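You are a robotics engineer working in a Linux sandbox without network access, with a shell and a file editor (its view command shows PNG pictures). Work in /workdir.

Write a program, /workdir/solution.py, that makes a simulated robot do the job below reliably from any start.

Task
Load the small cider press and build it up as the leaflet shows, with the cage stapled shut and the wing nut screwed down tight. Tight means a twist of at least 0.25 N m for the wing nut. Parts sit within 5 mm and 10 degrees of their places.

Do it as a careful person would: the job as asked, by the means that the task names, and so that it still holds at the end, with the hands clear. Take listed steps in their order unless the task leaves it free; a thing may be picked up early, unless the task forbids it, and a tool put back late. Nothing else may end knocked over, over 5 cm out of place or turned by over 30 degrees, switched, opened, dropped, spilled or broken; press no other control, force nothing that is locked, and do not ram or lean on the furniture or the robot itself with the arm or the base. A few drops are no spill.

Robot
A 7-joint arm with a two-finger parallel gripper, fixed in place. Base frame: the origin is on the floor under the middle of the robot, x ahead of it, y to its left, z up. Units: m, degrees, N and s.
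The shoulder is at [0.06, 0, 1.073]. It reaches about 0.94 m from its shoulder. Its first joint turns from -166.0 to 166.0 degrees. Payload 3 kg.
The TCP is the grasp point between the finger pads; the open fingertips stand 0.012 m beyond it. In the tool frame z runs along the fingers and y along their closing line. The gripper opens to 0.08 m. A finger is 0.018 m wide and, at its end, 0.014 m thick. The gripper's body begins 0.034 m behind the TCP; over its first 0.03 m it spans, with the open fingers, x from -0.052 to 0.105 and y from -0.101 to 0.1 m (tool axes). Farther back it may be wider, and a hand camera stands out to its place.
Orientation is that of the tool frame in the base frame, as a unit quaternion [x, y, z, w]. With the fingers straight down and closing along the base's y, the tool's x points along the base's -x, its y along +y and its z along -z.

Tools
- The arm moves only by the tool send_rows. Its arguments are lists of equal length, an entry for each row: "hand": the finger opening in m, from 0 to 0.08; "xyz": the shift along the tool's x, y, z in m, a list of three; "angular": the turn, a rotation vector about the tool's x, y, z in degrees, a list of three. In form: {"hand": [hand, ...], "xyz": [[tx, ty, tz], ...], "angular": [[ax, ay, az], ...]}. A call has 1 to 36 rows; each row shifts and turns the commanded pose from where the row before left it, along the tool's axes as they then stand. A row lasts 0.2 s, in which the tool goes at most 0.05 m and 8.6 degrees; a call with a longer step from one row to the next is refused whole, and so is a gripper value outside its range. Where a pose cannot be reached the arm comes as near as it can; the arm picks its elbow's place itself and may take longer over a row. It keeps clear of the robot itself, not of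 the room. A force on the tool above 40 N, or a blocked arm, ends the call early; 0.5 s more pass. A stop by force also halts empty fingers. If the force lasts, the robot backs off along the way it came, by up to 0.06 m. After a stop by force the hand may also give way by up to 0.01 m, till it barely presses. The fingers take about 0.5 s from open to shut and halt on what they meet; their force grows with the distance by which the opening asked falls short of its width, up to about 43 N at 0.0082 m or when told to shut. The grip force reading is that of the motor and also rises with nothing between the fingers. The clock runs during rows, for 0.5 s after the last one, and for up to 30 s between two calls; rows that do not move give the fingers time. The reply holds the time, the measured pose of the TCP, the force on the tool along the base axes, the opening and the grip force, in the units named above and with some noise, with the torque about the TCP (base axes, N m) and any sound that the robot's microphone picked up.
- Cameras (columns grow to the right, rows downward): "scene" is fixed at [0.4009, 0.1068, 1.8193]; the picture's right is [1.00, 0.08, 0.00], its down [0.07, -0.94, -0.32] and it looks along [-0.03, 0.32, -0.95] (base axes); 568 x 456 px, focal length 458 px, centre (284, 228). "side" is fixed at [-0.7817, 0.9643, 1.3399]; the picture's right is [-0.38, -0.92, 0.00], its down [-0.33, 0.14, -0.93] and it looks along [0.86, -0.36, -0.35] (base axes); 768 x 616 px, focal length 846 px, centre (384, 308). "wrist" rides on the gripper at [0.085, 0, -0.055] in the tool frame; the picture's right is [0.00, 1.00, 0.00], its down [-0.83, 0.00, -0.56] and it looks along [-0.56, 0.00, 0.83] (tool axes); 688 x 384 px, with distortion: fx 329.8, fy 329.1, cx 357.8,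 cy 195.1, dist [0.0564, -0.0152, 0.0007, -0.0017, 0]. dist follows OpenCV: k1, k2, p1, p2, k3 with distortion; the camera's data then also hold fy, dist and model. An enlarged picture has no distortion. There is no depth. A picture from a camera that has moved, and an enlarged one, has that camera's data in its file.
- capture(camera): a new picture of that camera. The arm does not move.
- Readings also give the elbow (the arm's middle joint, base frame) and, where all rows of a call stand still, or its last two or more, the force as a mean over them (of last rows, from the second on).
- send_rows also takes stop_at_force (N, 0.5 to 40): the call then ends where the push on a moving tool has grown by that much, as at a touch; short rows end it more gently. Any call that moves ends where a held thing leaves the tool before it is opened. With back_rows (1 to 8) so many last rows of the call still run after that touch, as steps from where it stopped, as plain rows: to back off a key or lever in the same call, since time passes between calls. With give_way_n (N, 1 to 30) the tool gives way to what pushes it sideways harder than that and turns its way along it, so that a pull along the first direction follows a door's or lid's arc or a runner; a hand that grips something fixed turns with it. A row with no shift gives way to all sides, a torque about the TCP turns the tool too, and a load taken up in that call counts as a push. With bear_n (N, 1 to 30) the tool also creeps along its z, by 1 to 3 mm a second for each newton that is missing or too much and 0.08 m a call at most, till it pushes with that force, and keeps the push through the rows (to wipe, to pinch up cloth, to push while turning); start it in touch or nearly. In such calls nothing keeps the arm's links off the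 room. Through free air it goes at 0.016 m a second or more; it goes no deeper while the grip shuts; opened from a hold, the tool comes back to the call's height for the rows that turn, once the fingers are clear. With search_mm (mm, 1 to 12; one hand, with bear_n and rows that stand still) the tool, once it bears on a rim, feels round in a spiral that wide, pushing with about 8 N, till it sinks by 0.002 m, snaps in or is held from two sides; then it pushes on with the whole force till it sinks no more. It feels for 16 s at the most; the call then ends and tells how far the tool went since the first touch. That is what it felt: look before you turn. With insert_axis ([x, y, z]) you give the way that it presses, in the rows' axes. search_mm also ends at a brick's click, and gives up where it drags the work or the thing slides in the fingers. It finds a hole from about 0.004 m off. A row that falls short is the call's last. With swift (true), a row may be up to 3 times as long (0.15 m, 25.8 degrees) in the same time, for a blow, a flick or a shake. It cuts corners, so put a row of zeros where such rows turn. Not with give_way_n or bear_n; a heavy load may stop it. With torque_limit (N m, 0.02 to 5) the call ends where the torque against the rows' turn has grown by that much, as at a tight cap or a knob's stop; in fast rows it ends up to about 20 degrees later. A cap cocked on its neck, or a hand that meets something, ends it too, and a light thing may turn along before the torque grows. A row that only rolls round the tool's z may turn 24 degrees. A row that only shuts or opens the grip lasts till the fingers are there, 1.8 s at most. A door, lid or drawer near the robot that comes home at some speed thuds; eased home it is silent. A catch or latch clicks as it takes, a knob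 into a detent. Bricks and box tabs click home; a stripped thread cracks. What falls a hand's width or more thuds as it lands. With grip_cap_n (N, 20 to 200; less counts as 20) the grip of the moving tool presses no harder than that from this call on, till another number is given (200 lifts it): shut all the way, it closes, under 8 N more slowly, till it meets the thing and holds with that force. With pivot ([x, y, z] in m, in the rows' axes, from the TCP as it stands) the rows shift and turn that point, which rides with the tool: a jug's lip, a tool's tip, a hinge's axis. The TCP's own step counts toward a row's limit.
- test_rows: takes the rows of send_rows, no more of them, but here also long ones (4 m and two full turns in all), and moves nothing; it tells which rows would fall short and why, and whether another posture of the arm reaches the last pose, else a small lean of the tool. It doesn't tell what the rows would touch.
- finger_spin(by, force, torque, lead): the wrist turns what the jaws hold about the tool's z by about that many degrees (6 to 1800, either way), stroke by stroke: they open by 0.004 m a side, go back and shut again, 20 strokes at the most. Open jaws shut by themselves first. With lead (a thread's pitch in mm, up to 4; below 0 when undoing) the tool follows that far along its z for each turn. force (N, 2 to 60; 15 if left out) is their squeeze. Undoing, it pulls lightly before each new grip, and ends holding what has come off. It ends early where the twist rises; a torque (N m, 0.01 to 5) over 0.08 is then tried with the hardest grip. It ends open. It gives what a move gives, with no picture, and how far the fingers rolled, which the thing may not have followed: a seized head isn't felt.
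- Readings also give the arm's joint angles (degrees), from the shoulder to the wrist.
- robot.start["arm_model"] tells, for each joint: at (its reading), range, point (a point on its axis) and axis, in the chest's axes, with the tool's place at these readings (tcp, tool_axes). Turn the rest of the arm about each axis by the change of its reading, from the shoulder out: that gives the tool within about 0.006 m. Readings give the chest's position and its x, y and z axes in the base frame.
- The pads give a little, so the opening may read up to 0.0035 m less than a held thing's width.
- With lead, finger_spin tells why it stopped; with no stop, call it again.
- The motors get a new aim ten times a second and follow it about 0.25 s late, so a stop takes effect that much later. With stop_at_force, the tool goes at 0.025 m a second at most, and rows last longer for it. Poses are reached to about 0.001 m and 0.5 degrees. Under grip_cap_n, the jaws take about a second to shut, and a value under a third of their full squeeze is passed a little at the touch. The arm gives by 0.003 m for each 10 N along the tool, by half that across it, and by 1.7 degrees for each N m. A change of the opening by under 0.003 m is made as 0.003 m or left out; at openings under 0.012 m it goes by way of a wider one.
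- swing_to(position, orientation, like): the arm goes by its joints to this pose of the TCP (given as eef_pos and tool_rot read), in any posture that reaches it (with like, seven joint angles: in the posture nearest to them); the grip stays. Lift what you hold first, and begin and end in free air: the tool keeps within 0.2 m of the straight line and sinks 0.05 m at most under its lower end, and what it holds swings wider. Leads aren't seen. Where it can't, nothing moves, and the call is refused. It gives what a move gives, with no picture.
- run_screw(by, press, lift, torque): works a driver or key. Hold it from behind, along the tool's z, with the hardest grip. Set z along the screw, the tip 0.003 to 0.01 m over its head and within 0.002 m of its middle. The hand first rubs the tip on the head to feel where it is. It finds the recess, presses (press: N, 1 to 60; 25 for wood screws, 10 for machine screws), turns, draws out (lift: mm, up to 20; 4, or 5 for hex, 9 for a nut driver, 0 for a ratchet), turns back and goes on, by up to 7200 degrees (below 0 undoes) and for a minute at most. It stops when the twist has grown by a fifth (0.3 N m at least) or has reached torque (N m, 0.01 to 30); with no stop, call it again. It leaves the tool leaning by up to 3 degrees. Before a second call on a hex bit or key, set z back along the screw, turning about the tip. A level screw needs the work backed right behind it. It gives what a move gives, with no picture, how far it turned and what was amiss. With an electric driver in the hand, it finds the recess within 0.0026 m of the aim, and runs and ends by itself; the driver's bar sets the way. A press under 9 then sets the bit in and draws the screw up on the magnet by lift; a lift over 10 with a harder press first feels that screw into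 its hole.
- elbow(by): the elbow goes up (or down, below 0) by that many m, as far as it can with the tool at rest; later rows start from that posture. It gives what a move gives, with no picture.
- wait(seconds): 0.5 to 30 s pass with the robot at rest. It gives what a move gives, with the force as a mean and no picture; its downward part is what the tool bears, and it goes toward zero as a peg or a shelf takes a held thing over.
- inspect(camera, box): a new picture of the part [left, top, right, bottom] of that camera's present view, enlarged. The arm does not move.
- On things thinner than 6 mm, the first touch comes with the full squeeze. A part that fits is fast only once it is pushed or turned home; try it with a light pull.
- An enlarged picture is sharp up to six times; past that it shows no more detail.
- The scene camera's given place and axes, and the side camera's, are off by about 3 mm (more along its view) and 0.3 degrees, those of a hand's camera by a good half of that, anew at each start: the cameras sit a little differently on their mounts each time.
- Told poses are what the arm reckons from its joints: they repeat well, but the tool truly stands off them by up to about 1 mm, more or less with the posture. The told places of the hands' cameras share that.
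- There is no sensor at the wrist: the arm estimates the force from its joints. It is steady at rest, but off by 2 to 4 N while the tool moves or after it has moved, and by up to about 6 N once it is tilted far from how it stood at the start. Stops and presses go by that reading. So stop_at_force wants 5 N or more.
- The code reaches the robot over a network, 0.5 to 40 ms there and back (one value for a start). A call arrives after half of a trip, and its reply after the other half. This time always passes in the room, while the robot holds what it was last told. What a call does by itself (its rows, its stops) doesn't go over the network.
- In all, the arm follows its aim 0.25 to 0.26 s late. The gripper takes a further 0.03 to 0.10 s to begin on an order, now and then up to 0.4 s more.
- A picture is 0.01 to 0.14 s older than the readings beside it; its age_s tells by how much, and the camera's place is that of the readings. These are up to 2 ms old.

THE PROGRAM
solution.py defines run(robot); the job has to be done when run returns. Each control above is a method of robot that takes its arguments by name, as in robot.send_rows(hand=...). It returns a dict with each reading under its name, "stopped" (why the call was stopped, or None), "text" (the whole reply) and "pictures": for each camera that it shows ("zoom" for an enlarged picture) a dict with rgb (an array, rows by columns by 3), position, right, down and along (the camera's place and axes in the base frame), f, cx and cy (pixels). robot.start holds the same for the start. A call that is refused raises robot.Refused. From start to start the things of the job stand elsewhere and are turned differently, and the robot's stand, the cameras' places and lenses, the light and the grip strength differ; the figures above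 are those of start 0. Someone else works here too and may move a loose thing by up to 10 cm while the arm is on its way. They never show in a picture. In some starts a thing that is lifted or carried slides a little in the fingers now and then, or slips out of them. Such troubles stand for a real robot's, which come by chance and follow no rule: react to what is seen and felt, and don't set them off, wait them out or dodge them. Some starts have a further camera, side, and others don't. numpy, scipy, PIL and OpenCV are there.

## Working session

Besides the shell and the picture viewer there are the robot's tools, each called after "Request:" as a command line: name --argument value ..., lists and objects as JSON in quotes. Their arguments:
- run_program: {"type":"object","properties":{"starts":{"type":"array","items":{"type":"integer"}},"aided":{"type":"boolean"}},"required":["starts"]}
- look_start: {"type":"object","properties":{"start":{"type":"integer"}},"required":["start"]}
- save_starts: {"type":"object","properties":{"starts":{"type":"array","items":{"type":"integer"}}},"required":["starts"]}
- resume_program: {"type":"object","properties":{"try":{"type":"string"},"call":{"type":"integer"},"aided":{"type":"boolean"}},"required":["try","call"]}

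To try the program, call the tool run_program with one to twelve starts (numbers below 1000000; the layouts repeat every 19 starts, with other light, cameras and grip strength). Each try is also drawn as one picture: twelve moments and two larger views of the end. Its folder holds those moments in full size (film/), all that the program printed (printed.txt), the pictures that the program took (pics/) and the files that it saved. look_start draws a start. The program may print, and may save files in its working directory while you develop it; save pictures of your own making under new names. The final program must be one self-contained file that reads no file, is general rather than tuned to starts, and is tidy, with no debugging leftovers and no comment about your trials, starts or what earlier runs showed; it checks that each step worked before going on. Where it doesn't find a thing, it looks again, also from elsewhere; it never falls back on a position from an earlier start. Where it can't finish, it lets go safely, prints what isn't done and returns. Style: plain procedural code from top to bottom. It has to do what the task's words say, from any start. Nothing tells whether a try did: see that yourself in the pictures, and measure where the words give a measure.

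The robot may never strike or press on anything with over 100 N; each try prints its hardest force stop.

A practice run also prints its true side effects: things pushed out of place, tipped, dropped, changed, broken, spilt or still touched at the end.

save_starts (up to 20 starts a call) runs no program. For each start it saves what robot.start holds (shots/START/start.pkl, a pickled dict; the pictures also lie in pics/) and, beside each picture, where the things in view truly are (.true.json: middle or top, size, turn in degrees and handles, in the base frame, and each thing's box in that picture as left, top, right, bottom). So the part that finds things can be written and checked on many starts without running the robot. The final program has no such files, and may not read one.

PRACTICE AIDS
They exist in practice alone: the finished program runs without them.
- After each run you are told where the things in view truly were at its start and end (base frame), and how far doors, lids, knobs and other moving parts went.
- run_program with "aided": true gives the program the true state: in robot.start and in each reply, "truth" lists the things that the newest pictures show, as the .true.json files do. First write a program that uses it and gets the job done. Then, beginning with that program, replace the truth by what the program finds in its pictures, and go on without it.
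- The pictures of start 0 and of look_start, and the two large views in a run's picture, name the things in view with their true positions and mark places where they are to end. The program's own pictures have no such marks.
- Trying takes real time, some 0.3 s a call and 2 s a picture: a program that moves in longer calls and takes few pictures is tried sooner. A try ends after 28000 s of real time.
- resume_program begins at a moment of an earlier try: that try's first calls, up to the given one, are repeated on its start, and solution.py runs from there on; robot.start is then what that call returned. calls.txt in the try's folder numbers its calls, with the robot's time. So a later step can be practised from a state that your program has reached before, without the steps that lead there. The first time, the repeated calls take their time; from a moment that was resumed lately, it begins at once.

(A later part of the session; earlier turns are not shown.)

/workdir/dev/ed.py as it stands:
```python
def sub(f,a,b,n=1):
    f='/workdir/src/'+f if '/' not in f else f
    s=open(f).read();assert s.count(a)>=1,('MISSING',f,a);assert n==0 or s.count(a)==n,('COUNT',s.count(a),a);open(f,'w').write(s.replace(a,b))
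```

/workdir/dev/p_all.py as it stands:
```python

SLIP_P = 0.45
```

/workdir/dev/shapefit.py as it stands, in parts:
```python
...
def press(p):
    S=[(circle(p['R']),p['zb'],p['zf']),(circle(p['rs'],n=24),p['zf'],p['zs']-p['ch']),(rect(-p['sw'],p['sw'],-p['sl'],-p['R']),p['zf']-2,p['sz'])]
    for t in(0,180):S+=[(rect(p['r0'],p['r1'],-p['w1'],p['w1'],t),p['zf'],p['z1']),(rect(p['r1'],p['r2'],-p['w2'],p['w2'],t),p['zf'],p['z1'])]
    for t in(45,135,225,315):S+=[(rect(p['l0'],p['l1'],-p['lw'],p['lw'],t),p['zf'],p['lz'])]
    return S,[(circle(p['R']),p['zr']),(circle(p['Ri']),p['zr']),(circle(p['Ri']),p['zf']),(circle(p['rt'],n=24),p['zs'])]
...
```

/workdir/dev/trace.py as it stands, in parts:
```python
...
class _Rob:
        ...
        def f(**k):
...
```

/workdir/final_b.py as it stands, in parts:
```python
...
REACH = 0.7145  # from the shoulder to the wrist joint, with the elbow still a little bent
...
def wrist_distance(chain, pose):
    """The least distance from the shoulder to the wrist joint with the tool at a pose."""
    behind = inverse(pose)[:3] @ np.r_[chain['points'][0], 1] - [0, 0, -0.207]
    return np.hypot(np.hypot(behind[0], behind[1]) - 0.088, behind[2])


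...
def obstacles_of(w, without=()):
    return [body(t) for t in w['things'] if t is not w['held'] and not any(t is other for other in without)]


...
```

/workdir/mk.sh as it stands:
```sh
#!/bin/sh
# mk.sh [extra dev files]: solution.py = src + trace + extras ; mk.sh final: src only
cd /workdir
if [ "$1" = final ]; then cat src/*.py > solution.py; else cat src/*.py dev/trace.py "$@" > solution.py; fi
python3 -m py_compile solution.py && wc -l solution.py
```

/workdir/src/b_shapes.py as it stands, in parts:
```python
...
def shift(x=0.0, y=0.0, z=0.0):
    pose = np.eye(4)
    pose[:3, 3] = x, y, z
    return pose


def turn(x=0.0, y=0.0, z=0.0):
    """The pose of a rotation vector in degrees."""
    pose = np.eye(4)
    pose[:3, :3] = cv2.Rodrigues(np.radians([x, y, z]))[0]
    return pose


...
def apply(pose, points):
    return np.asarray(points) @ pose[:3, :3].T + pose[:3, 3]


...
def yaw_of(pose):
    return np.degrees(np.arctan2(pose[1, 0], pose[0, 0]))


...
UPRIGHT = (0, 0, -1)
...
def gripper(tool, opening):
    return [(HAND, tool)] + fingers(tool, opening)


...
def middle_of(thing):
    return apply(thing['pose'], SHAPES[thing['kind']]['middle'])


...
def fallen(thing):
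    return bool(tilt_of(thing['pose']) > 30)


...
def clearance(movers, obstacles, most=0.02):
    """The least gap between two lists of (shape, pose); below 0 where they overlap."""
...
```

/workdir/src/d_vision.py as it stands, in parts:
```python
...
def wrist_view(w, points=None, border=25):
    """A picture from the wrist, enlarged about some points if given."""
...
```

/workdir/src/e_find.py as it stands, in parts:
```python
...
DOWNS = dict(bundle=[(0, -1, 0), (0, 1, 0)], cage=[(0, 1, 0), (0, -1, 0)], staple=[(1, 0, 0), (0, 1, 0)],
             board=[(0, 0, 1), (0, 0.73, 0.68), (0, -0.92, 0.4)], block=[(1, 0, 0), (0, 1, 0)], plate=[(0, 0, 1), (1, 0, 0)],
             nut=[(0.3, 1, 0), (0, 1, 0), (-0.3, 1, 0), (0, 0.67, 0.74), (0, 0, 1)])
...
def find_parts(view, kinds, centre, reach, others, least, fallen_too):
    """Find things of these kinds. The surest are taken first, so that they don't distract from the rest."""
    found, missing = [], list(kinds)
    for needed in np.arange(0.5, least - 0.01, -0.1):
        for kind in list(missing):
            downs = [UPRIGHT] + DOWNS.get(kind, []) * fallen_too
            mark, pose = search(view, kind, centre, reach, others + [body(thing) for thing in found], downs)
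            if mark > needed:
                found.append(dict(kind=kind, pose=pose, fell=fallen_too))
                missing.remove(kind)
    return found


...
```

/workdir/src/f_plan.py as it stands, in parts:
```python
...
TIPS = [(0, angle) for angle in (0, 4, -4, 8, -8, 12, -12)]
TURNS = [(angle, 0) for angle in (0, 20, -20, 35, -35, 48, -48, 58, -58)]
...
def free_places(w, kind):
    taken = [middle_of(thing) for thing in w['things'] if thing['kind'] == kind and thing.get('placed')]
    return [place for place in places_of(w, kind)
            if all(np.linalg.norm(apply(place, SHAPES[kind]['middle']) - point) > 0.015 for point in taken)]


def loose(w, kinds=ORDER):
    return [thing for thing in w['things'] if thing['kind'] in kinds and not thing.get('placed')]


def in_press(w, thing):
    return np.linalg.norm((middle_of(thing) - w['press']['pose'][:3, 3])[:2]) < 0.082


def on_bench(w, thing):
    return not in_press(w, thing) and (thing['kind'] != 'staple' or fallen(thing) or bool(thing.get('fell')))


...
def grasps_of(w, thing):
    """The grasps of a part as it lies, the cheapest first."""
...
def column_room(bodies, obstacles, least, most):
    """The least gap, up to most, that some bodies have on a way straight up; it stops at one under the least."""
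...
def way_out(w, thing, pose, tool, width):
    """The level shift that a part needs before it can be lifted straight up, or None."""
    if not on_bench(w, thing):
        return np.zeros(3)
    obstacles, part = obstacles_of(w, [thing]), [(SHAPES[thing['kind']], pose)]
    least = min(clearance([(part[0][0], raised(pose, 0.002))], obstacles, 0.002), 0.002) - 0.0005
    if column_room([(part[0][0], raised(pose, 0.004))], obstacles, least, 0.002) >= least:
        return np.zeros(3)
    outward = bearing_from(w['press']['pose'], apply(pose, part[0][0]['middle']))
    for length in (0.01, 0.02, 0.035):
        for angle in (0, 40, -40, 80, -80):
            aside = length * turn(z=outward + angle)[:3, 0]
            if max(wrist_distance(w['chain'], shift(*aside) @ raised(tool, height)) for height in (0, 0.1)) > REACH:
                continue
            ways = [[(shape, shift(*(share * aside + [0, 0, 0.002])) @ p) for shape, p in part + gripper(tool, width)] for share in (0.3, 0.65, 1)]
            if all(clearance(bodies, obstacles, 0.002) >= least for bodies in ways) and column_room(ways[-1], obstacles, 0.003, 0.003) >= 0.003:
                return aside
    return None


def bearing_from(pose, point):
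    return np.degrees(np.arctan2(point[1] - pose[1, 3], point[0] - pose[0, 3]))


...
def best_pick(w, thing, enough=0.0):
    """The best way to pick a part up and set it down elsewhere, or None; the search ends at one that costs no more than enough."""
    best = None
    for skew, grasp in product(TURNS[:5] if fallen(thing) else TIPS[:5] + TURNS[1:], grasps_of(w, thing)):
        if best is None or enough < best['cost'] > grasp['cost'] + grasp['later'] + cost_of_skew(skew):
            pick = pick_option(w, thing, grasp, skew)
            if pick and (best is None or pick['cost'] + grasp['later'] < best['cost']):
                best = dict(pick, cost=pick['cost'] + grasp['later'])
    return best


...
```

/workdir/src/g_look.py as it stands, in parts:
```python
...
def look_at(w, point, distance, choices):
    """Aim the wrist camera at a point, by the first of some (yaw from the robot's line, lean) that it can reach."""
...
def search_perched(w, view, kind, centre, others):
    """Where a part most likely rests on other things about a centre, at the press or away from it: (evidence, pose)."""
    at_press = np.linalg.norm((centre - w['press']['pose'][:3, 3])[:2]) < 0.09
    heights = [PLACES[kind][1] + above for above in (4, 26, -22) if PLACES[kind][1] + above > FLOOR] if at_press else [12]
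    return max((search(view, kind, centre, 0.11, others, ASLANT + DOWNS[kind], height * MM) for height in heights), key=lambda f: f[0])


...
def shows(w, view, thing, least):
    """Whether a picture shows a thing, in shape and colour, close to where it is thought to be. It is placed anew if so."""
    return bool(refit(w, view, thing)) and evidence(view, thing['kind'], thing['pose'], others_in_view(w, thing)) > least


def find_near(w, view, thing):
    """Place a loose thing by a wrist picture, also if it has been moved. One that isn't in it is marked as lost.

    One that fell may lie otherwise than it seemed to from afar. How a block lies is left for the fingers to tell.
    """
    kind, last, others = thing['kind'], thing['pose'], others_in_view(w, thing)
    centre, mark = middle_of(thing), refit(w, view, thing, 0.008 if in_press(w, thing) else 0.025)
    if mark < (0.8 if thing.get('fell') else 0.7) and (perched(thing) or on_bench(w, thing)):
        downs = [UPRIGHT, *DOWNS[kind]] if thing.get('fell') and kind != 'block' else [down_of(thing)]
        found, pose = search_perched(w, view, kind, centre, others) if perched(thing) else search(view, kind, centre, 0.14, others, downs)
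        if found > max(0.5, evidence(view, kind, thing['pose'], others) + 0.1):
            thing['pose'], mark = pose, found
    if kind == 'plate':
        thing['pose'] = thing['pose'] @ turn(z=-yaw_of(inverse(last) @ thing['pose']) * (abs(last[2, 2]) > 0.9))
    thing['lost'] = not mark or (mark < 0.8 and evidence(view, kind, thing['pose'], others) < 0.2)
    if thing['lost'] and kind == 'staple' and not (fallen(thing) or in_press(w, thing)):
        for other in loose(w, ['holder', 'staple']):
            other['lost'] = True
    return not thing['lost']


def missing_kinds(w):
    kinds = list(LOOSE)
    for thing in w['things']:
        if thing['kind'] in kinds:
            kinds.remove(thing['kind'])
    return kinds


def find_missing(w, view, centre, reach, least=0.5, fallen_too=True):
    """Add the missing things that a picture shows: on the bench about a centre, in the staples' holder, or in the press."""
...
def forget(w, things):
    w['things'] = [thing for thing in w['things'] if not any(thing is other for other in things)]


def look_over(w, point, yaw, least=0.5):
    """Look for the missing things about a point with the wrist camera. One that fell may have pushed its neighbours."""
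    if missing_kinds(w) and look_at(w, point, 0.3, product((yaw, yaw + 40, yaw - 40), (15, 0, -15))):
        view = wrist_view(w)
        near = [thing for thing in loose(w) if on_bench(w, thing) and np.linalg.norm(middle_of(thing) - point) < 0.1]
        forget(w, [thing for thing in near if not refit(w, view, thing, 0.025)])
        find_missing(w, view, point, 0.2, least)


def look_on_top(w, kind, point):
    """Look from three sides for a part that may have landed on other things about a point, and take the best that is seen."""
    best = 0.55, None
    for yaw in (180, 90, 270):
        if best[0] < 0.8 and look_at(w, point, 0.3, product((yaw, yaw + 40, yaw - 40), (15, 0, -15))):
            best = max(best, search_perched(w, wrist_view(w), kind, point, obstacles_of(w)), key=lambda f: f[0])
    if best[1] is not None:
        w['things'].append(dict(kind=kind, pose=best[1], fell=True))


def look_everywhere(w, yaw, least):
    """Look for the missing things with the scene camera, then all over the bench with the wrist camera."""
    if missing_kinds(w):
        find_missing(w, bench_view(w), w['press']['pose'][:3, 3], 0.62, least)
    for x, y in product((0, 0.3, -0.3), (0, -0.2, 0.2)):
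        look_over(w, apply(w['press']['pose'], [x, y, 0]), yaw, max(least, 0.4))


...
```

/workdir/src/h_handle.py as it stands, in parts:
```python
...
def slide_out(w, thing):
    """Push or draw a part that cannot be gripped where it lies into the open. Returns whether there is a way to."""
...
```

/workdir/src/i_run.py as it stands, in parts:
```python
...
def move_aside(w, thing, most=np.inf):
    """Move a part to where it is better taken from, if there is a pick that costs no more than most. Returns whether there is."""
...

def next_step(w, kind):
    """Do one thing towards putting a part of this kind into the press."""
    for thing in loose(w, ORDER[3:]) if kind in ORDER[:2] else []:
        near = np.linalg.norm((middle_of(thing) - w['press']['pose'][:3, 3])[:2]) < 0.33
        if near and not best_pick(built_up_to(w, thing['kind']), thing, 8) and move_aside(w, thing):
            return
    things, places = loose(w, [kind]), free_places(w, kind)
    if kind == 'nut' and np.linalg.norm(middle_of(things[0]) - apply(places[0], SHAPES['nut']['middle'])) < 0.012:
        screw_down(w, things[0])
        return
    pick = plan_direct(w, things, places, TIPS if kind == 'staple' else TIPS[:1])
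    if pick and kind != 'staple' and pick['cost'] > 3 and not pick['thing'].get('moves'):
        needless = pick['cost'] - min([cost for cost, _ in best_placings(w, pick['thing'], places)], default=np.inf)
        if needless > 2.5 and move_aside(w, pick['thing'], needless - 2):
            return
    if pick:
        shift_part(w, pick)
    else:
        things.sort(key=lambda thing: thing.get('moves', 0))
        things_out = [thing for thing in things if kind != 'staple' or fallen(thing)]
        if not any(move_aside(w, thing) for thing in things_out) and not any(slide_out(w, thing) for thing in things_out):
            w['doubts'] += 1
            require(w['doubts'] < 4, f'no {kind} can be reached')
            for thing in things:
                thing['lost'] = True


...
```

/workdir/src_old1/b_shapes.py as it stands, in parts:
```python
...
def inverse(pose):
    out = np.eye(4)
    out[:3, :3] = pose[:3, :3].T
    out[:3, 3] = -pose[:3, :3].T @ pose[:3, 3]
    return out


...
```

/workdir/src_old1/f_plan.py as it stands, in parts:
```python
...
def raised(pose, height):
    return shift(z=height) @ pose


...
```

```bash
cd /workdir && python3 - <<'E'
import sys; sys.path.insert(0,'dev')
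from ed import sub
sub('f_plan.py',"product(TURNS[:5] if fallen(thing) else TIPS[:5] + TURNS[1:], grasps_of(w, thing))","product(TURNS[:5] + TIPS[3:] if fallen(thing) else TIPS[:5] + TURNS[1:], grasps_of(w, thing))")
sub('f_plan.py','''    """The level shift that a part needs before it can be lifted straight up, or None."""
''','''    """The level shift that a part needs before it can be lifted straight up, or None. One on the bench's edge is first brought in."""
''')
sub('f_plan.py','''    if column_room([(part[0][0], raised(pose, 0.004))], obstacles, least, 0.002) >= least:
        return np.zeros(3)
    outward = bearing_from(w['press']['pose'], apply(pose, part[0][0]['middle']))
    for length in (0.01, 0.02, 0.035):
        for angle in (0, 40, -40, 80, -80):
            aside = length * turn(z=outward + angle)[:3, 0]
            if max(wrist_distance(w['chain'], shift(*aside) @ raised(tool, height)) for height in (0, 0.1)) > REACH:
                continue
            ways = [[(shape, shift(*(share * aside + [0, 0, 0.002])) @ p) for shape, p in part + gripper(tool, width)] for share in (0.3, 0.65, 1)]
            if all(clearance(bodies, obstacles, 0.002) >= least for bodies in ways) and column_room(ways[-1], obstacles, 0.003, 0.003) >= 0.003:
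                return aside
    return None
''','''    press, middle = w['press']['pose'], apply(pose, part[0][0]['middle'])
    if column_room([(part[0][0], raised(pose, 0.004))], obstacles, least, 0.002) < least:
        heading, lengths, otherwise = bearing_from(press, middle), (0.01, 0.02, 0.035), None
    elif apply(inverse(press), middle)[1] + w['edge'] < 0.045:
        heading, lengths, otherwise = yaw_of(press) + 90, (0.08, 0.06, 0.04), np.zeros(3)
    else:
        return np.zeros(3)
    for length, angle in product(lengths, (0, 40, -40, 80, -80)):
        aside = length * turn(z=heading + angle)[:3, 0]
        if max(wrist_distance(w['chain'], shift(*aside) @ raised(tool, height)) for height in (0, 0.1)) > REACH:
            continue
        ways = [[(shape, shift(*(share * aside + [0, 0, 0.002])) @ p) for shape, p in part + gripper(tool, width)] for share in (0.3, 0.65, 1)]
        if all(clearance(bodies, obstacles, 0.002) >= least for bodies in ways) and column_room(ways[-1], obstacles, 0.003, 0.003) >= 0.003:
            return aside
    return otherwise
''')
sub('i_run.py','''def next_step(w, kind):
    """Do one thing towards putting a part of this kind into the press."""
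''','''def free_part(w, thing):
    """Bring a part that cannot go straight into the press into the open, or else its neighbours away from it. Returns whether there is a way."""
    distances = [(np.linalg.norm(middle_of(other) - middle_of(thing)), other) for other in loose(w) if other is not thing and on_bench(w, other)]
    near = [other for distance, other in sorted(distances, key=lambda d: d[0]) if distance < 0.16 and other.get('moves', 0) < 2]
    return move_aside(w, thing) or slide_out(w, thing) or any(move_aside(w, other) for other in near)


def next_step(w, kind):
    """Do one thing towards putting a part of this kind into the press. One that has fallen goes first, as it may be in the way."""
''')
sub('i_run.py','''    things, places = loose(w, [kind]), free_places(w, kind)
''','''    things, places = [thing for thing in loose(w, [kind]) if thing.get('fell')] or loose(w, [kind]), free_places(w, kind)
''')
sub('i_run.py','''        things_out = [thing for thing in things if kind != 'staple' or fallen(thing)]
        if not any(move_aside(w, thing) for thing in things_out) and not any(slide_out(w, thing) for thing in things_out):
''','''        if not any(free_part(w, thing) for thing in things if kind != 'staple' or fallen(thing) or thing.get('fell')):
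''')
sub('e_find.py',"found.append(dict(kind=kind, pose=pose, fell=fallen_too))","found.append(dict(kind=kind, pose=pose, fell=fallen_too, doubtful=fallen_too and mark < 0.75))")
sub('g_look.py','''def look_over(w, point, yaw, least=0.5):
''','''def look_from(w, point, yaw):
    """A wrist picture of a point from about one side, or None where the arm can't get there."""
    return wrist_view(w) if look_at(w, point, 0.3, product((yaw, yaw + 40, yaw - 40), (15, 0, -15))) else None


def confirm_finds(w, yaw):
    """Look from other sides at the things that were only faintly seen, and forget those that don't show again."""
    for thing in [thing for thing in w['things'] if thing.pop('doubtful', False)]:
        views = (look_from(w, middle_of(thing), yaw + angle) for angle in (90, -90))
        if not any(view and find_near(w, view, thing) and shows(w, view, thing, 0.4) for view in views):
            forget(w, [thing])


def look_over(w, point, yaw, least=0.5):
''')
sub('g_look.py','''    if missing_kinds(w) and look_at(w, point, 0.3, product((yaw, yaw + 40, yaw - 40), (15, 0, -15))):
        view = wrist_view(w)
        near =''','''    view = look_from(w, point, yaw) if missing_kinds(w) else None
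    if view:
        near =''')
sub('g_look.py','''        find_missing(w, view, point, 0.2, least)
''','''        find_missing(w, view, point, 0.2, least)
        confirm_finds(w, yaw)
''')
sub('g_look.py','''        if best[0] < 0.8 and look_at(w, point, 0.3, product((yaw, yaw + 40, yaw - 40), (15, 0, -15))):
            best = max(best, search_perched(w, wrist_view(w), kind, point, obstacles_of(w)), key=lambda f: f[0])
''','''        view = look_from(w, point, yaw) if best[0] < 0.8 else None
        if view:
            best = max(best, search_perched(w, view, kind, point, obstacles_of(w)), key=lambda f: f[0])
''')
sub('g_look.py','''0.62, least)
    for x, y''','''0.62, least)
        confirm_finds(w, yaw + 90)
    for x, y''')
E
grep -n "def look_everywhere" -A8 src/g_look.py; cat dev/t38.py
```

```text
198:def look_everywhere(w, yaw, least):
199-    """Look for the missing things with the scene camera, then all over the bench with the wrist camera."""
200-    if missing_kinds(w):
201-        find_missing(w, bench_view(w), w['press']['pose'][:3, 3], 0.62, least)
202-        confirm_finds(w, yaw + 90)
203-    for x, y in product((0, 0.3, -0.3), (0, -0.2, 0.2)):
204-        look_over(w, apply(w['press']['pose'], [x, y, 0]), yaw, max(least, 0.4))
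205-
206-
exec(open('/workdir/dev/t37.py').read().split("if __name__=='__main__':\n  ims")[0])
from multiprocessing import Pool
def case(n):
    rng=np.random.default_rng(n);w=world(n%19);kind=rng.choice([k for k in ORDER for _ in range(COUNTS[k])])
    w=built_up_to(w,kind);w.update(doubts=0,dropped=True);ts=loose(w,[kind]);i=rng.integers(len(ts));t=ts[i]
    if len(ts)>1: ts[1-i].update(pose=places_of(w,kind)[rng.integers(2)],placed=True)
    P=w['press']['pose'];a=middle_of(t)[:2];goal=apply(free_places(w,kind)[0],SHAPES[kind]['middle'])
    first=bearing_from(P,a);last=first if kind in('plate','nut') else bearing_from(P,goal);r0=np.linalg.norm(a-P[:2,3]);sh=SHAPES[kind]
    down=UPRIGHT if kind!='staple' and rng.random()<.35 else DOWNS[kind][rng.integers(len(DOWNS[kind]))]
    while True:
        u=rng.random()**.8;p=P[:2,3]+(r0+u*(.1-r0))*turn(z=first+u*u*wrap(last-first))[:2,0]+rng.normal(0,.01+u*dict(bundle=.035,cage=.025).get(kind,.06),2)
        t['pose']=shift(*p,BENCH)@turn(z=rng.uniform(0,360))@resting(kind,down)
        if np.linalg.norm(p-P[:2,3])>.1 and clearance([(sh,raised(t['pose'],.001))],obstacles_of(w,[t]))>0 and apply(inverse(P),[*p,0])[1]>-.22:break
    return w,t,rng
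LOG=[]
def shift_part(w,pick,spot=None):
    t=pick['thing'];g=pick['grasp']
    if spot is None: t.update(pose=free_places(w,t['kind'])[0],placed=True);LOG.append('in');return
    t['moves']=t.get('moves',0)+1;LOG.append('mv'+('' if t is w['it'] else ':'+t['kind']))
    t['pose']=spot@inverse(g['release'])@g['settled']
    if t['kind']=='bundle' and t['pose'][2,2]<-.9: t['pose']=t['pose']@shift(z=.062)@turn(y=180)
    t['pose']=raised(t['pose'],-lowest([body(t)]))
def travel(w,g): return True
def move(w,poses,*a,**k): w['aim']=poses[-1];return True
def rise(*a): return True
def set_fingers(*a,**k): pass
_plan=plan_slide
def plan_slide(w,t):
    p=_plan(w,t)
    if p is not None:
        d=p[1];d=d-.006*unit(d);c=shift(*middle_of(t));LOG.append(('drag%d' if p[2] else 'push%d')%(np.linalg.norm(d)*100+.5))
        for k in range(30):
            s=1-k/29;q=shift(*d+s*w['rng'].normal(0,.1*np.linalg.norm(d),3)*[1,1,0])@c@turn(z=s*w['rng'].normal(0,25))@inverse(c)@t['pose']
            if clearance([(SHAPES[t['kind']],raised(q,.001))],obstacles_of(w,[t]))>0:break
        t['pose']=q
    return p
def one(n):
    w,t,rng=case(n);w.update(it=t,rng=rng);LOG.clear();t0=time.time();d=down_of(t).round(1);m=apply(inverse(w['press']['pose']),middle_of(t));r=bearing(w['chain'],middle_of(t))[1];first=t['pose']
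    try:
        for _ in range(14):
            if t.get('placed'):break
            next_step(w,t['kind'])
    except RuntimeError as e: LOG.append('ERR')
    except Exception as e:
        import traceback;LOG.append('CRASH '+traceback.format_exc()[-300:])
    ok=bool(t.get('placed'))
    if not ok: save('mc/%d.png'%n,[cv2.putText(plan_picture(w,[((SHAPES[t['kind']],first),(255,170,0)),(body(t),(255,0,0))],360),str(n),(5,20),0,.6,(0,0,0),1)],1)
    return ok,len(LOG),'%d %s %s at %s r %.2f %s %.0fs'%(n,t['kind'],d,(m[:2]*1000).round(),r,' '.join(LOG),time.time()-t0)
if __name__=='__main__':
    import os;os.makedirs('/workdir/mc',exist_ok=True)
    ns=range(*map(int,sys.argv[1].split(':'))) if ':' in sys.argv[1] else list(map(int,sys.argv[1:]))
    R=Pool(os.cpu_count()).map(one,ns,1)
    print('ok',sum(r[0] for r in R),'of',len(R),'steps',np.bincount([r[1] for r in R if r[0]]))
    for r in R:
        if not r[0] or r[1]>5 or len(R)<30: print('ok  ' if r[0] else 'FAIL',r[2])
    bad=[n for n,r in zip(ns,R) if not r[0]][:16]
    if bad: save('a.png',[cv2.imread('/workdir/mc/%d.png'%n)[...,::-1] for n in bad],4)
```

```bash
cd /workdir && python3 - <<'E'
import sys; sys.path.insert(0,'dev')
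from ed import sub
sub('g_look.py',"kind == 'staple' and not (fallen(thing) or in_press(w, thing)):","kind == 'staple' and not (on_bench(w, thing) or in_press(w, thing)):")
sub('g_look.py',"downs = [UPRIGHT, *DOWNS[kind]] if thing","downs = [UPRIGHT, *DOWNS.get(kind, [])] if thing")
E
sed -i "s/w.update(it=t,rng=rng);/w.update(it=t,rng=rng);t['fell']=True;/" dev/t38.py
export OMP_NUM_THREADS=1 OPENBLAS_NUM_THREADS=1; time timeout 570 python3 dev/t38.py 0:160
```

```text
ok 155 of 160 steps [ 0 60 81 13  1]
FAIL 35 bundle [ 0. -1. -0.] at [ 26. 152.] r 0.81 mv:cage ERR 59s
FAIL 38 cage [ 0.  1. -0.] at [-206.  114.] r 0.82 drag10 drag4 drag4 drag4 drag4 drag4 drag4 drag4 drag4 drag4 drag4 drag4 drag6 drag4 148s
FAIL 65 cage [ 0. -1. -0.] at [-103.  159.] r 0.81 mv:board push4 push4 ERR 49s
FAIL 116 cage [ 0. -1. -0.] at [-81. 148.] r 0.78 ERR 13s
FAIL 151 block [ 1. -0. -0.] at [-67. 130.] r 0.80 ERR 37s
real	6m51.245s
user	12m14.688s
sys	0m0.523s
```

```bash
cd /workdir && grep -c "def confirm_finds\|def free_part" src/g_look.py src/i_run.py && ./mk.sh dev/p_all.py dev/x_slip.py
```

```text
src/g_look.py:1
src/i_run.py:1
2310 solution.py
```

Request:
run_program --starts '[1,11,17,7,9,14]'

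```text
start 1: the program ran to its end; ended at 819 s after 294 calls; force stops 0; side effects: none; picture: runs/071_start1/film.png
truly, at the start (base frame, m): pulp bundle middle [0.225, 0.404, 0.771], turned -103.0 degrees; cage half middle [0.422, 0.578, 0.786], turned -115.0 degrees; cage staple middle [0.242, 0.671, 0.767], turned -34.0 degrees; half-moon board middle [0.19, 0.557, 0.758], turned 147.0 degrees; press block middle [0.024, 0.582, 0.75], turned -25.0 degrees; pulp bundle middle [0.622, 0.013, 0.771], turned 94.0 degrees; cage half middle [0.638, 0.357, 0.786], turned 105.0 degrees; cage staple middle [0.274, 0.717, 0.767], turned -34.0 degrees; half-moon board middle [0.383, 0.268, 0.758], turned 79.0 degrees; press block middle [0.818, 0.196, 0.75], turned 74.0 degrees; pressure plate middle [0.438, 0.121, 0.75], turned 20.0 degrees; wing nut middle [0.546, 0.167, 0.755], turned 75.0 degrees
truly, at the end (base frame, m): pulp bundle middle [0.449, 0.449, 0.815], turned -45.0 degrees; cage half middle [0.422, 0.578, 0.786], turned -115.0 degrees; cage staple middle [0.242, 0.671, 0.767], turned -34.0 degrees; half-moon board middle [0.19, 0.557, 0.758], turned 147.0 degrees; press block middle [0.024, 0.582, 0.75], turned -25.0 degrees; pulp bundle middle [0.388, 0.416, 0.815], turned 133.0 degrees; cage half middle [0.495, 0.117, 0.772], turned -168.0 degrees; cage staple middle [0.274, 0.717, 0.767], turned -34.0 degrees; half-moon board middle [0.359, 0.29, 0.758], turned 34.0 degrees; press block middle [0.818, 0.196, 0.75], turned 74.0 degrees; pressure plate middle [0.436, 0.12, 0.75], turned 19.0 degrees; wing nut middle [0.55, 0.168, 0.755], turned 100.0 degrees
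Not done: a cage is not in its place. Still to be fitted: cage, staple, board, block, plate, nut.

start 11: the program ran to its end; ended at 470 s after 292 calls; force stops 0; side effects: none; picture: runs/071_start11/film.png
truly, at the start (base frame, m): pulp bundle middle [0.228, 0.522, 0.771], turned 34.0 degrees; cage half middle [0.36, 0.704, 0.786], turned 137.0 degrees; cage staple middle [0.191, 0.753, 0.767], turned -23.0 degrees; half-moon board middle [0.314, 0.385, 0.758], turned 1.0 degrees; press block middle [0.155, 0.607, 0.75], turned -121.0 degrees; pulp bundle middle [0.626, 0.075, 0.771], turned 147.0 degrees; cage half middle [0.66, 0.435, 0.786], turned 47.0 degrees; cage staple middle [0.213, 0.804, 0.767], turned -23.0 degrees; half-moon board middle [0.536, 0.579, 0.758], turned -77.0 degrees; press block middle [0.511, 0.371, 0.75], turned -172.0 degrees; pressure plate middle [0.772, 0.13, 0.75], turned -50.0 degrees; wing nut middle [0.484, 0.246, 0.755], turned -39.0 degrees
truly, at the end (base frame, m): pulp bundle middle [0.447, 0.517, 0.815], turned -45.0 degrees; cage half middle [0.399, 0.471, 0.83], turned 135.0 degrees; cage staple middle [0.645, 0.633, 0.755], turned -136.0 degrees; half-moon board middle [0.314, 0.385, 0.758], turned 1.0 degrees; press block middle [0.155, 0.607, 0.75], turned -121.0 degrees; pulp bundle middle [0.404, 0.472, 0.815], turned 136.0 degrees; cage half middle [0.45, 0.52, 0.83], turned -44.0 degrees; cage staple middle [0.213, 0.804, 0.767], turned -23.0 degrees; half-moon board middle [0.595, 0.35, 0.758], turned -78.0 degrees; press block middle [0.511, 0.371, 0.75], turned -172.0 degrees; pressure plate middle [0.772, 0.13, 0.75], turned -50.0 degrees; wing nut middle [0.484,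 0.246, 0.755], turned -39.0 degrees; leaflet middle [0.696, 0.719, 0.873], turned -45.0 degrees
Not done: no staple can be reached. Still to be fitted: staple, board, block, plate, nut.

start 17: the program ran to its end; ended at 559 s after 355 calls; force stops 0; side effects: none; picture: runs/071_start17/film.png
truly, at the start (base frame, m): pulp bundle middle [0.339, 0.514, 0.771], turned -75.0 degrees; cage half middle [0.508, 0.628, 0.786], turned 79.0 degrees; cage staple middle [0.286, 0.661, 0.767], turned -28.0 degrees; half-moon board middle [0.157, 0.747, 0.758], turned 71.0 degrees; press block middle [0.212, 0.609, 0.75], turned 37.0 degrees; pulp bundle middle [0.691, 0.255, 0.771], turned -50.0 degrees; cage half middle [0.897, 0.277, 0.786], turned 36.0 degrees; cage staple middle [0.312, 0.711, 0.767], turned -28.0 degrees; half-moon board middle [0.415, 0.353, 0.758], turned 144.0 degrees; press block middle [0.544, 0.326, 0.75], turned 30.0 degrees; pressure plate middle [0.61, 0.177, 0.75], turned -103.0 degrees; wing nut middle [0.687, 0.431, 0.755], turned 9.0 degrees
truly, at the end (base frame, m): pulp bundle middle [0.509, 0.438, 0.815], turned 135.0 degrees; cage half middle [0.506, 0.435, 0.83], turned 135.0 degrees; cage staple middle [0.286, 0.661, 0.767], turned -28.0 degrees; half-moon board middle [0.157, 0.747, 0.758], turned 71.0 degrees; press block middle [0.212, 0.609, 0.75], turned 37.0 degrees; pulp bundle middle [0.552, 0.481, 0.815], turned -45.0 degrees; cage half middle [0.555, 0.484, 0.83], turned -45.0 degrees; cage staple middle [0.472, 0.522, 0.745], turned -43.0 degrees; half-moon board middle [0.415, 0.353, 0.758], turned 144.0 degrees; press block middle [0.544, 0.326, 0.75], turned 30.0 degrees; pressure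 plate middle [0.61, 0.177, 0.75], turned -103.0 degrees; wing nut middle [0.687, 0.431, 0.755], turned 9.0 degrees; staple block middle [0.299, 0.686, 0.753], turned -28.0 degrees
Not done: not found: staple. Still to be fitted: staple, board, block, plate, nut.

start 7: the program ran to its end; ended at 2140 s after 589 calls; force stops 0; side effects: none; picture: runs/071_start7/film.png
truly, at the start (base frame, m): pulp bundle middle [0.293, 0.429, 0.771], turned 150.0 degrees; cage half middle [0.554, 0.575, 0.786], turned -47.0 degrees; cage staple middle [0.284, 0.623, 0.767], turned -10.0 degrees; half-moon board middle [0.189, 0.746, 0.758], turned -117.0 degrees; press block middle [0.082, 0.637, 0.75], turned -128.0 degrees; pulp bundle middle [0.519, 0.189, 0.771], turned 124.0 degrees; cage half middle [0.662, 0.385, 0.786], turned -37.0 degrees; cage staple middle [0.294, 0.678, 0.767], turned -10.0 degrees; half-moon board middle [0.574, 0.307, 0.758], turned -77.0 degrees; press block middle [0.378, 0.309, 0.75], turned 46.0 degrees; pressure plate middle [0.764, 0.18, 0.75], turned 123.0 degrees; wing nut middle [0.689, 0.498, 0.755], turned -24.0 degrees; staple block middle [0.289, 0.651, 0.753], turned -10.0 degrees
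truly, at the end (base frame, m): pulp bundle middle [0.482, 0.486, 0.815], turned -45.0 degrees; cage half middle [0.543, 0.674, 0.773], turned -95.0 degrees; cage staple middle [0.284, 0.623, 0.767], turned -10.0 degrees; half-moon board middle [0.189, 0.746, 0.758], turned -117.0 degrees; press block middle [0.082, 0.637, 0.75], turned -128.0 degrees; pulp bundle middle [0.438, 0.436, 0.815], turned 136.0 degrees; cage half middle [0.662, 0.385, 0.786], turned -37.0 degrees; cage staple middle [0.294, 0.678, 0.767], turned -10.0 degrees; half-moon board middle [0.574, 0.307, 0.758], turned -77.0 degrees; press block middle [0.378, 0.309, 0.75], turned 46.0 degrees; pressure plate middle [0.764, 0.18, 0.75], turned 123.0 degrees; wing nut middle [0.689, 0.498, 0.755], turned -24.0 degrees; staple block middle [0.289, 0.651, 0.753], turned -10.0 degrees
Not done: not found: cage. Still to be fitted: cage, staple, board, block, plate, nut.

start 9: the program ran to its end; ended at 892 s after 607 calls; force stops 0; side effects: none; picture: runs/071_start9/film.png
truly, at the start (base frame, m): pulp bundle middle [0.542, 0.254, 0.771], turned 71.0 degrees; cage half middle [0.84, 0.387, 0.786], turned -31.0 degrees; cage staple middle [0.618, 0.45, 0.767], turned -103.0 degrees; half-moon board middle [0.868, 0.215, 0.758], turned -136.0 degrees; press block middle [0.667, 0.211, 0.75], turned -83.0 degrees; pulp bundle middle [0.625, -0.129, 0.771], turned -123.0 degrees; cage half middle [0.844, 0.032, 0.786], turned -122.0 degrees; cage staple middle [0.673, 0.437, 0.767], turned -103.0 degrees; half-moon board middle [0.61, -0.285, 0.758], turned -39.0 degrees; press block middle [0.581, 0.106, 0.75], turned 113.0 degrees; pressure plate middle [0.786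, -0.355, 0.75], turned 161.0 degrees; wing nut middle [0.81, -0.148, 0.755], turned -53.0 degrees
truly, at the end (base frame, m): pulp bundle middle [0.669, 0.05, 0.815], turned 90.0 degrees; cage half middle [0.735, 0.05, 0.83], turned -91.0 degrees; cage staple middle [0.698, -0.026, 0.871], turned -87.0 degrees; half-moon board middle [0.668, 0.051, 0.864], turned 90.0 degrees; press block middle [0.701, 0.031, 0.888], turned -90.0 degrees; pulp bundle middle [0.733, 0.051, 0.815], turned -90.0 degrees; cage half middle [0.664, 0.05, 0.83], turned 89.0 degrees; cage staple middle [0.7, 0.126, 0.871], turned 93.0 degrees; half-moon board middle [0.733, 0.051, 0.864], turned -90.0 degrees; press block middle [0.701, 0.069, 0.888], turned -89.0 degrees; pressure plate middle [0.7, 0.05, 0.908], turned 165.0 degrees; wing nut middle [0.7, 0.05, 0.944], turned -150.0 degrees; leaflet middle [1.05, 0.055, 0.873], turned -93.0 degrees
The press is built up and the wing nut is tight.

start 14: the program ran to its end; ended at 297 s after 164 calls; force stops 0; side effects: none; picture: runs/071_start14/film.png
truly, at the start (base frame, m): pulp bundle middle [0.225, 0.594, 0.771], turned 52.0 degrees; cage half middle [0.226, 0.738, 0.786], turned -151.0 degrees; cage staple middle [0.091, 0.584, 0.767], turned -36.0 degrees; half-moon board middle [0.0, 0.734, 0.758], turned -7.0 degrees; press block middle [0.212, 0.48, 0.75], turned 114.0 degrees; pulp bundle middle [0.372, 0.34, 0.771], turned -3.0 degrees; cage half middle [0.532, 0.478, 0.786], turned -137.0 degrees; cage staple middle [0.124, 0.63, 0.767], turned -36.0 degrees; half-moon board middle [0.591, 0.309, 0.758], turned -91.0 degrees; press block middle [0.704, 0.363, 0.75], turned -117.0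 degrees; pressure plate middle [0.576, 0.1, 0.75], turned -116.0 degrees; wing nut middle [0.651, 0.477, 0.755], turned -159.0 degrees
truly, at the end (base frame, m): pulp bundle middle [0.213, 0.48, 0.791], turned 101.0 degrees; cage half middle [0.226, 0.738, 0.786], turned -151.0 degrees; cage staple middle [0.091, 0.584, 0.767], turned -36.0 degrees; half-moon board middle [0.0, 0.734, 0.758], turned -7.0 degrees; press block middle [0.212, 0.48, 0.75], turned 114.0 degrees; pulp bundle middle [0.412, 0.554, 0.815], turned -44.0 degrees; cage half middle [0.532, 0.478, 0.786], turned -137.0 degrees; cage staple middle [0.124, 0.63, 0.767], turned -36.0 degrees; half-moon board middle [0.591, 0.309, 0.758], turned -91.0 degrees; press block middle [0.704, 0.363, 0.75], turned -117.0 degrees; pressure plate middle [0.576, 0.1, 0.75], turned -116.0 degrees; wing nut middle [0.651, 0.477, 0.755], turned -159.0 degrees; staple block middle [0.108, 0.607, 0.753], turned -36.0 degrees
Not done: not found: block. Still to be fitted: bundle, cage, staple, board, block, plate, nut.
```

```bash
cd /workdir && cat > dev/lg.sh <<'E'
#!/bin/sh
uniq /workdir/runs/$1/log.txt | grep -v "   \. " | grep -E "LAB|==|found v[0-9]* \[\(|PRINT|!|slide|lower|top" | grep -v "changed by as much" | grep -v "lower False calls 3" | sed -e 's/ at \[.*lean/ lean/' -e 's/ aside.*//' -e 's/ t [0-9.]*$//' -e 's/np\.//g' | cut -c1-150
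E
chmod +x dev/lg.sh; for s in 1 14 7; do echo "=== $s"; dev/lg.sh 071_start$s | head -48; done
```

```text
=== 1
[25 59s] == pick bundle [0.62, 0.015, 0.771] lean 17 skew (0, 0) cost 1.7
[37 78s] LAB drop bundle row 30 of 32 from press 40 height 87
[40 80s] == look round ['bundle']
[47 93s] PRINT bundle True [-0.1  0.6 -0. ] -1.7
[47 93s] found v10 [('bundle', [0.401, 0.402, 0.815], 133, True_)]
[47 94s] == pick bundle [0.226, 0.404, 0.771] lean 17 skew (0, 0) cost 1.7
[67 121s] PRINT bundle True [0.1 4.  0. ] -0.1
[67 123s] == pick cage [0.638, 0.358, 0.786] lean 52 skew (0, 0) cost 0.8
[79 142s] LAB drop cage row 11 of 21 from press 166 height 82
[82 145s] == look round ['cage']
[85 155s] found v19 [('board', [0.359, 0.29, 0.758], 34, None), ('cage', [0.384, 0.197, 0.771], 145, None)]
[85 159s] == pick cage [0.384, 0.197, 0.771] lean -31 skew (0, 0) cost 1.5
[96 204s] == bench [0.61 0.13]
[97 207s] LAB drop cage row 7 of 10 from press 286 height 52
[100 209s] == look round ['cage']
[110 220s] found v23 [('cage', [0.494, 0.117, 0.771], -167, None)]
[110 221s] == pick cage [0.494, 0.117, 0.771] lean -31 skew (0, 0) cost 1.5
[114 256s] == look round ['cage']
[118 263s] found v25 [('cage', [0.493, 0.117, 0.771], -167, None)]
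[118 265s] == pick cage [0.493, 0.117, 0.771] lean -31 skew (0, 0) cost 1.5
[122 298s] == look round ['cage']
[126 306s] found v27 [('cage', [0.493, 0.117, 0.771], -167, None)]
[126 308s] == pick cage [0.493, 0.117, 0.771] lean -31 skew (0, 0) cost 1.5
[130 337s] == look round ['cage']
[134 344s] found v29 [('cage', [0.493, 0.117, 0.771], -167, None)]
[136 353s] == pick cage [0.493, 0.118, 0.771] lean -31 skew (0, 0) cost 1.5
[140 381s] == look round ['cage']
[144 389s] found v32 [('cage', [0.493, 0.117, 0.771], -167, None)]
[146 399s] == pick cage [0.493, 0.117, 0.771] lean -31 skew (0, 0) cost 1.5
[150 431s] == look round ['cage']
[158 441s] found v35 [('cage', [0.493, 0.117, 0.771], -168, None)]
[160 450s] == pick cage [0.493, 0.118, 0.771] lean -31 skew (0, 0) cost 1.5
[164 478s] == look round ['cage']
[168 486s] found v38 [('cage', [0.493, 0.117, 0.771], -167, None)]
[170 500s] == pick cage [0.493, 0.117, 0.771] lean -31 skew (0, 0) cost 1.5
[174 532s] == look round ['cage']
[182 542s] found v41 [('cage', [0.493, 0.117, 0.771], -168, None)]
[184 552s] == pick cage [0.494, 0.117, 0.771] lean -31 skew (0, 0) cost 1.5
[188 581s] == look round ['cage']
[192 589s] found v44 [('cage', [0.493, 0.117, 0.771], -167, None)]
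[194 599s] == pick cage [0.493, 0.118, 0.771] lean -31 skew (0, 0) cost 1.5
[198 628s] == look round ['cage']
[206 637s] found v47 [('cage', [0.493, 0.117, 0.771], -167, None)]
[208 646s] == pick cage [0.493, 0.117, 0.771] lean -31 skew (0, 0) cost 1.5
[212 675s] == look round ['cage']
[216 682s] found v50 [('cage', [0.493, 0.118, 0.771], -168, None)]
[218 690s] == pick cage [0.493, 0.117, 0.771] lean -31 skew (0, 0) cost 1.5
[222 716s] == look round ['cage']
=== 14
[28 49s] == pick bundle [0.373, 0.34, 0.771] lean 17 skew (0, 0) cost 1.7
[48 75s] PRINT bundle True [0.2 2.  0. ] 0.8
[48 77s] == pick bundle [0.225, 0.593, 0.771] lean 17 skew (0, 0) cost 1.8
[59 90s] LAB drop bundle row 7 of 14 from press 184 height 76
[62 93s] == look round ['bundle']
[66 99s] found v13 [('bundle', [0.211, 0.487, 0.771], 99, None)]
[129 209s] found v27 [('block', [0.178, 0.449, 0.788], 20, None)]
[141 251s] found v31 [('block', [0.175, 0.452, 0.788], 20, None)]
[162 325s] PRINT Not done: not found: block. Still to be fitted: bundle, cage, staple, board, block, plate, nut.
=== 7
[29 61s] == pick bundle [0.52, 0.187, 0.771] lean 17 skew (0, 0) cost 1.6
[48 86s] PRINT bundle True [-0.7  0.1  0. ] -0.2
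[48 88s] == pick bundle [0.292, 0.428, 0.771] lean 17 skew (0, 0) cost 2.2
[59 102s] LAB drop bundle row 9 of 27 from press 209 height 76
[62 104s] == look round ['bundle']
[66 110s] found v13 [('bundle', [0.274, 0.544, 0.771], -159, None)]
[66 112s] == pick bundle [0.274, 0.544, 0.771] lean 24 skew (0, 0) cost 2.2
[79 126s] LAB drop bundle row 5 of 18 from press 153 height 76
[82 128s] == look round ['bundle']
[86 132s] found v17 [('bundle', [0.346, 0.56, 0.771], -135, None)]
[86 133s] == pick bundle [0.346, 0.56, 0.771] lean 17 skew (0, 0) cost 2.8
[90 144s] == pick bundle [0.3, 0.533, 0.771] lean 17 skew (0, 0) cost 2.9
[102 157s] LAB drop bundle row 2 of 14 from press 144 height 53
[105 159s] == look round ['bundle']
[109 163s] found v22 [('bundle', [0.352, 0.553, 0.771], -119, None)]
[109 164s] == pick bundle [0.352, 0.553, 0.771] lean 31 skew (0, 0) cost 2.9
[146 215s] lower True calls 28
[150 220s] PRINT bundle True [-2.6  3.6  0. ] -0.3
[150 223s] == pick cage [0.554, 0.575, 0.786] lean 52 skew (0, 0) cost 1.3
[162 250s] LAB drop cage row 4 of 8 from press 88 height 69
[165 253s] == look round ['cage']
[168 275s] found v36 [('cage', [0.58, 0.614, 0.771], -54, None)]
[170 289s] == pick cage [0.597, 0.601, 0.771] lean 9 skew (0, 0) cost 2.7
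[182 315s] == bench [0.37 0.66]
[200 348s] == look round ['cage']
[203 358s] found v42 [('cage', [0.441, 0.62, 0.771], -109, None)]
[205 376s] == pick cage [0.441, 0.62, 0.771] lean -17 skew (0, 0) cost 2.9
[216 445s] == bench [0.37 0.67]
[217 457s] LAB drop cage row 8 of 12 from press 188 height 20
[220 461s] == look round ['cage']
[224 468s] found v47 [('cage', [0.464, 0.645, 0.771], -103, None)]
[224 472s] == pick cage [0.464, 0.645, 0.771] lean -24 skew (0, 0) cost 3.5
[235 531s] == bench [0.38 0.69]
[250 561s] == look round ['cage']
[255 569s] found v52 [('cage', [0.448, 0.674, 0.771], -85, None)]
[255 579s] == slide cage [0.448, 0.674, 0.771]
[255 580s] slide (array([-74., -43.,   0.]), True, 'tilt', 0)
[262 593s] == look round ['cage']
[266 599s] found v53 [('cage', [0.447, 0.674, 0.771], -85, None)]
[266 602s] == pick cage [0.447, 0.674, 0.771] lean -9 skew (20, 0) cost 4.6
[278 628s] == bench [0.38 0.67]
[279 630s] LAB drop cage row 4 of 10 from press 255 height 39
[282 633s] == look round ['cage']
[290 644s] found v57 [('cage', [0.44, 0.721, 0.771], -71, None)]
[290 650s] == pick cage [0.44, 0.721, 0.771] lean 0 skew (0, 0) cost 2.3
[304 679s] == bench [0.37 0.66]
[305 681s] LAB drop cage row 3 of 6 from press 245 height 39
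[308 683s] == look round ['cage']
```

```bash
cd /workdir && for s in 11 17; do echo "=== $s"; dev/lg.sh 071_start$s | tail -22; done; echo == 9; dev/lg.sh 071_start9 | grep -E "LAB|found"
```

```text
=== 11
[234 367s] slide None
[234 369s] == pick board [0.536, 0.579, 0.758] lean 9 skew (0, 0) cost 1.4
[244 385s] == bench [0.56 0.34]
[253 402s] == slide staple [0.64, 0.627, 0.754]
[253 407s] slide None
[253 407s] == look round ['staple']
[257 414s] found v54 [('staple', [0.63, 0.635, 0.762], 46, None)]
[261 420s] == pick staple [0.635, 0.619, 0.763] lean -17 skew (0, 4) cost 4.3
[266 426s] == slide staple [0.639, 0.627, 0.754]
[266 431s] slide None
[266 431s] == look round ['staple']
[271 438s] found v57 [('staple', [0.631, 0.635, 0.762], 49, None)]
[275 445s] == slide staple [0.631, 0.638, 0.762]
[275 448s] slide None
[275 448s] == look round ['staple']
[278 455s] found v59 [('staple', [0.63, 0.636, 0.763], 46, None)]
[280 460s] == pick staple [0.632, 0.634, 0.762] lean -24 skew (0, 12) cost 8.6
[284 468s] == look round ['staple']
[288 471s] found v62 [('staple', [0.64, 0.629, 0.754], 27, None)]
[290 475s] == slide staple [0.639, 0.631, 0.754]
[290 479s] slide None
[290 479s] PRINT Not done: no staple can be reached. Still to be fitted: staple, board, block, plate, nut.
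=== 17
[69 102s] == look round ['bundle']
[73 107s] found v13 [('bundle', [0.371, 0.446, 0.771], -136, None)]
[73 110s] == pick bundle [0.371, 0.446, 0.771] lean -17 skew (0, 0) cost 2.0
[94 157s] PRINT bundle True [-0.3  0.9 -0. ] -0.3
[94 160s] == pick cage [0.507, 0.628, 0.786] lean 52 skew (0, 0) cost 1.8
[115 191s] PRINT cage True [0.1 0.5 0. ] 0.1
[115 193s] == pick cage [0.897, 0.278, 0.786] lean -31 skew (0, 0) cost 1.1
[125 205s] == bench [0.73 0.27]
[137 227s] == pick cage [0.701, 0.28, 0.786] lean 45 skew (0, 0) cost 3.1
[158 270s] PRINT cage True [0.2 0.8 0. ] 0.1
[158 270s] == pick staple [0.311, 0.71, 0.767] lean 0 skew (0, 0) cost 0.1
[170 286s] LAB drop staple row 9 of 11 from press 114 height 128
[171 287s]   ! send_rows {} ['heard: thud']
[173 288s] == look round ['staple']
[183 302s] found v39 [('staple', [0.472, 0.523, 0.745], 113, None)]
[242 386s] == slide staple [0.47, 0.524, 0.766]
[242 391s] slide None
[242 391s] == look round ['staple']
[249 410s] found v60 [('staple', [0.472, 0.523, 0.745], 71, None)]
[328 529s] found v81 [('staple', [0.476, 0.522, 0.763], 125, None)]
[353 563s] PRINT Not done: not found: staple. Still to be fitted: staple, board, block, plate, nut.
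[355 564s]   ! send_rows {} ['out of reach, approached as far as the arm can: row 4 (row 4: the arm is stretched; short by 0.01 m and 0.0 degrees)']
== 9
[153 238s] LAB drop staple row 7 of 27 from press 211 height 75
[160 244s] found v33 [('staple', [0.632, 0.233, 0.745], -77, None)]
[315 478s] LAB drop block row 5 of 20 from press 134 height 106
[321 486s] found v67 [('block', [0.573, 0.029, 0.749], -70, None)]
[347 541s] found v73 [('block', [0.587, -0.228, 0.749], -63, None)]
[375 579s] found v79 [('block', [0.595, -0.246, 0.75], 36, None)]
[473 727s] LAB drop nut row 7 of 14 from press 137 height 161
[479 733s] found v104 [('nut', [0.773, -0.093, 0.755], 107, None)]
[498 761s] found v109 [('nut', [0.831, 0.012, 0.753], 16, None)]
[538 814s] found v118 [('nut', [0.639, -0.062, 0.753], -63, None)]
[555 841s] found v122 [('nut', [0.628, -0.133, 0.753], -64, None)]
[571 855s] found v126 [('nut', [0.663, -0.111, 0.753], -46, None)]
[588 874s] found v130 [('nut', [0.644, -0.093, 0.755], 38, None)]
[606 894s] LAB nut on spindle
```

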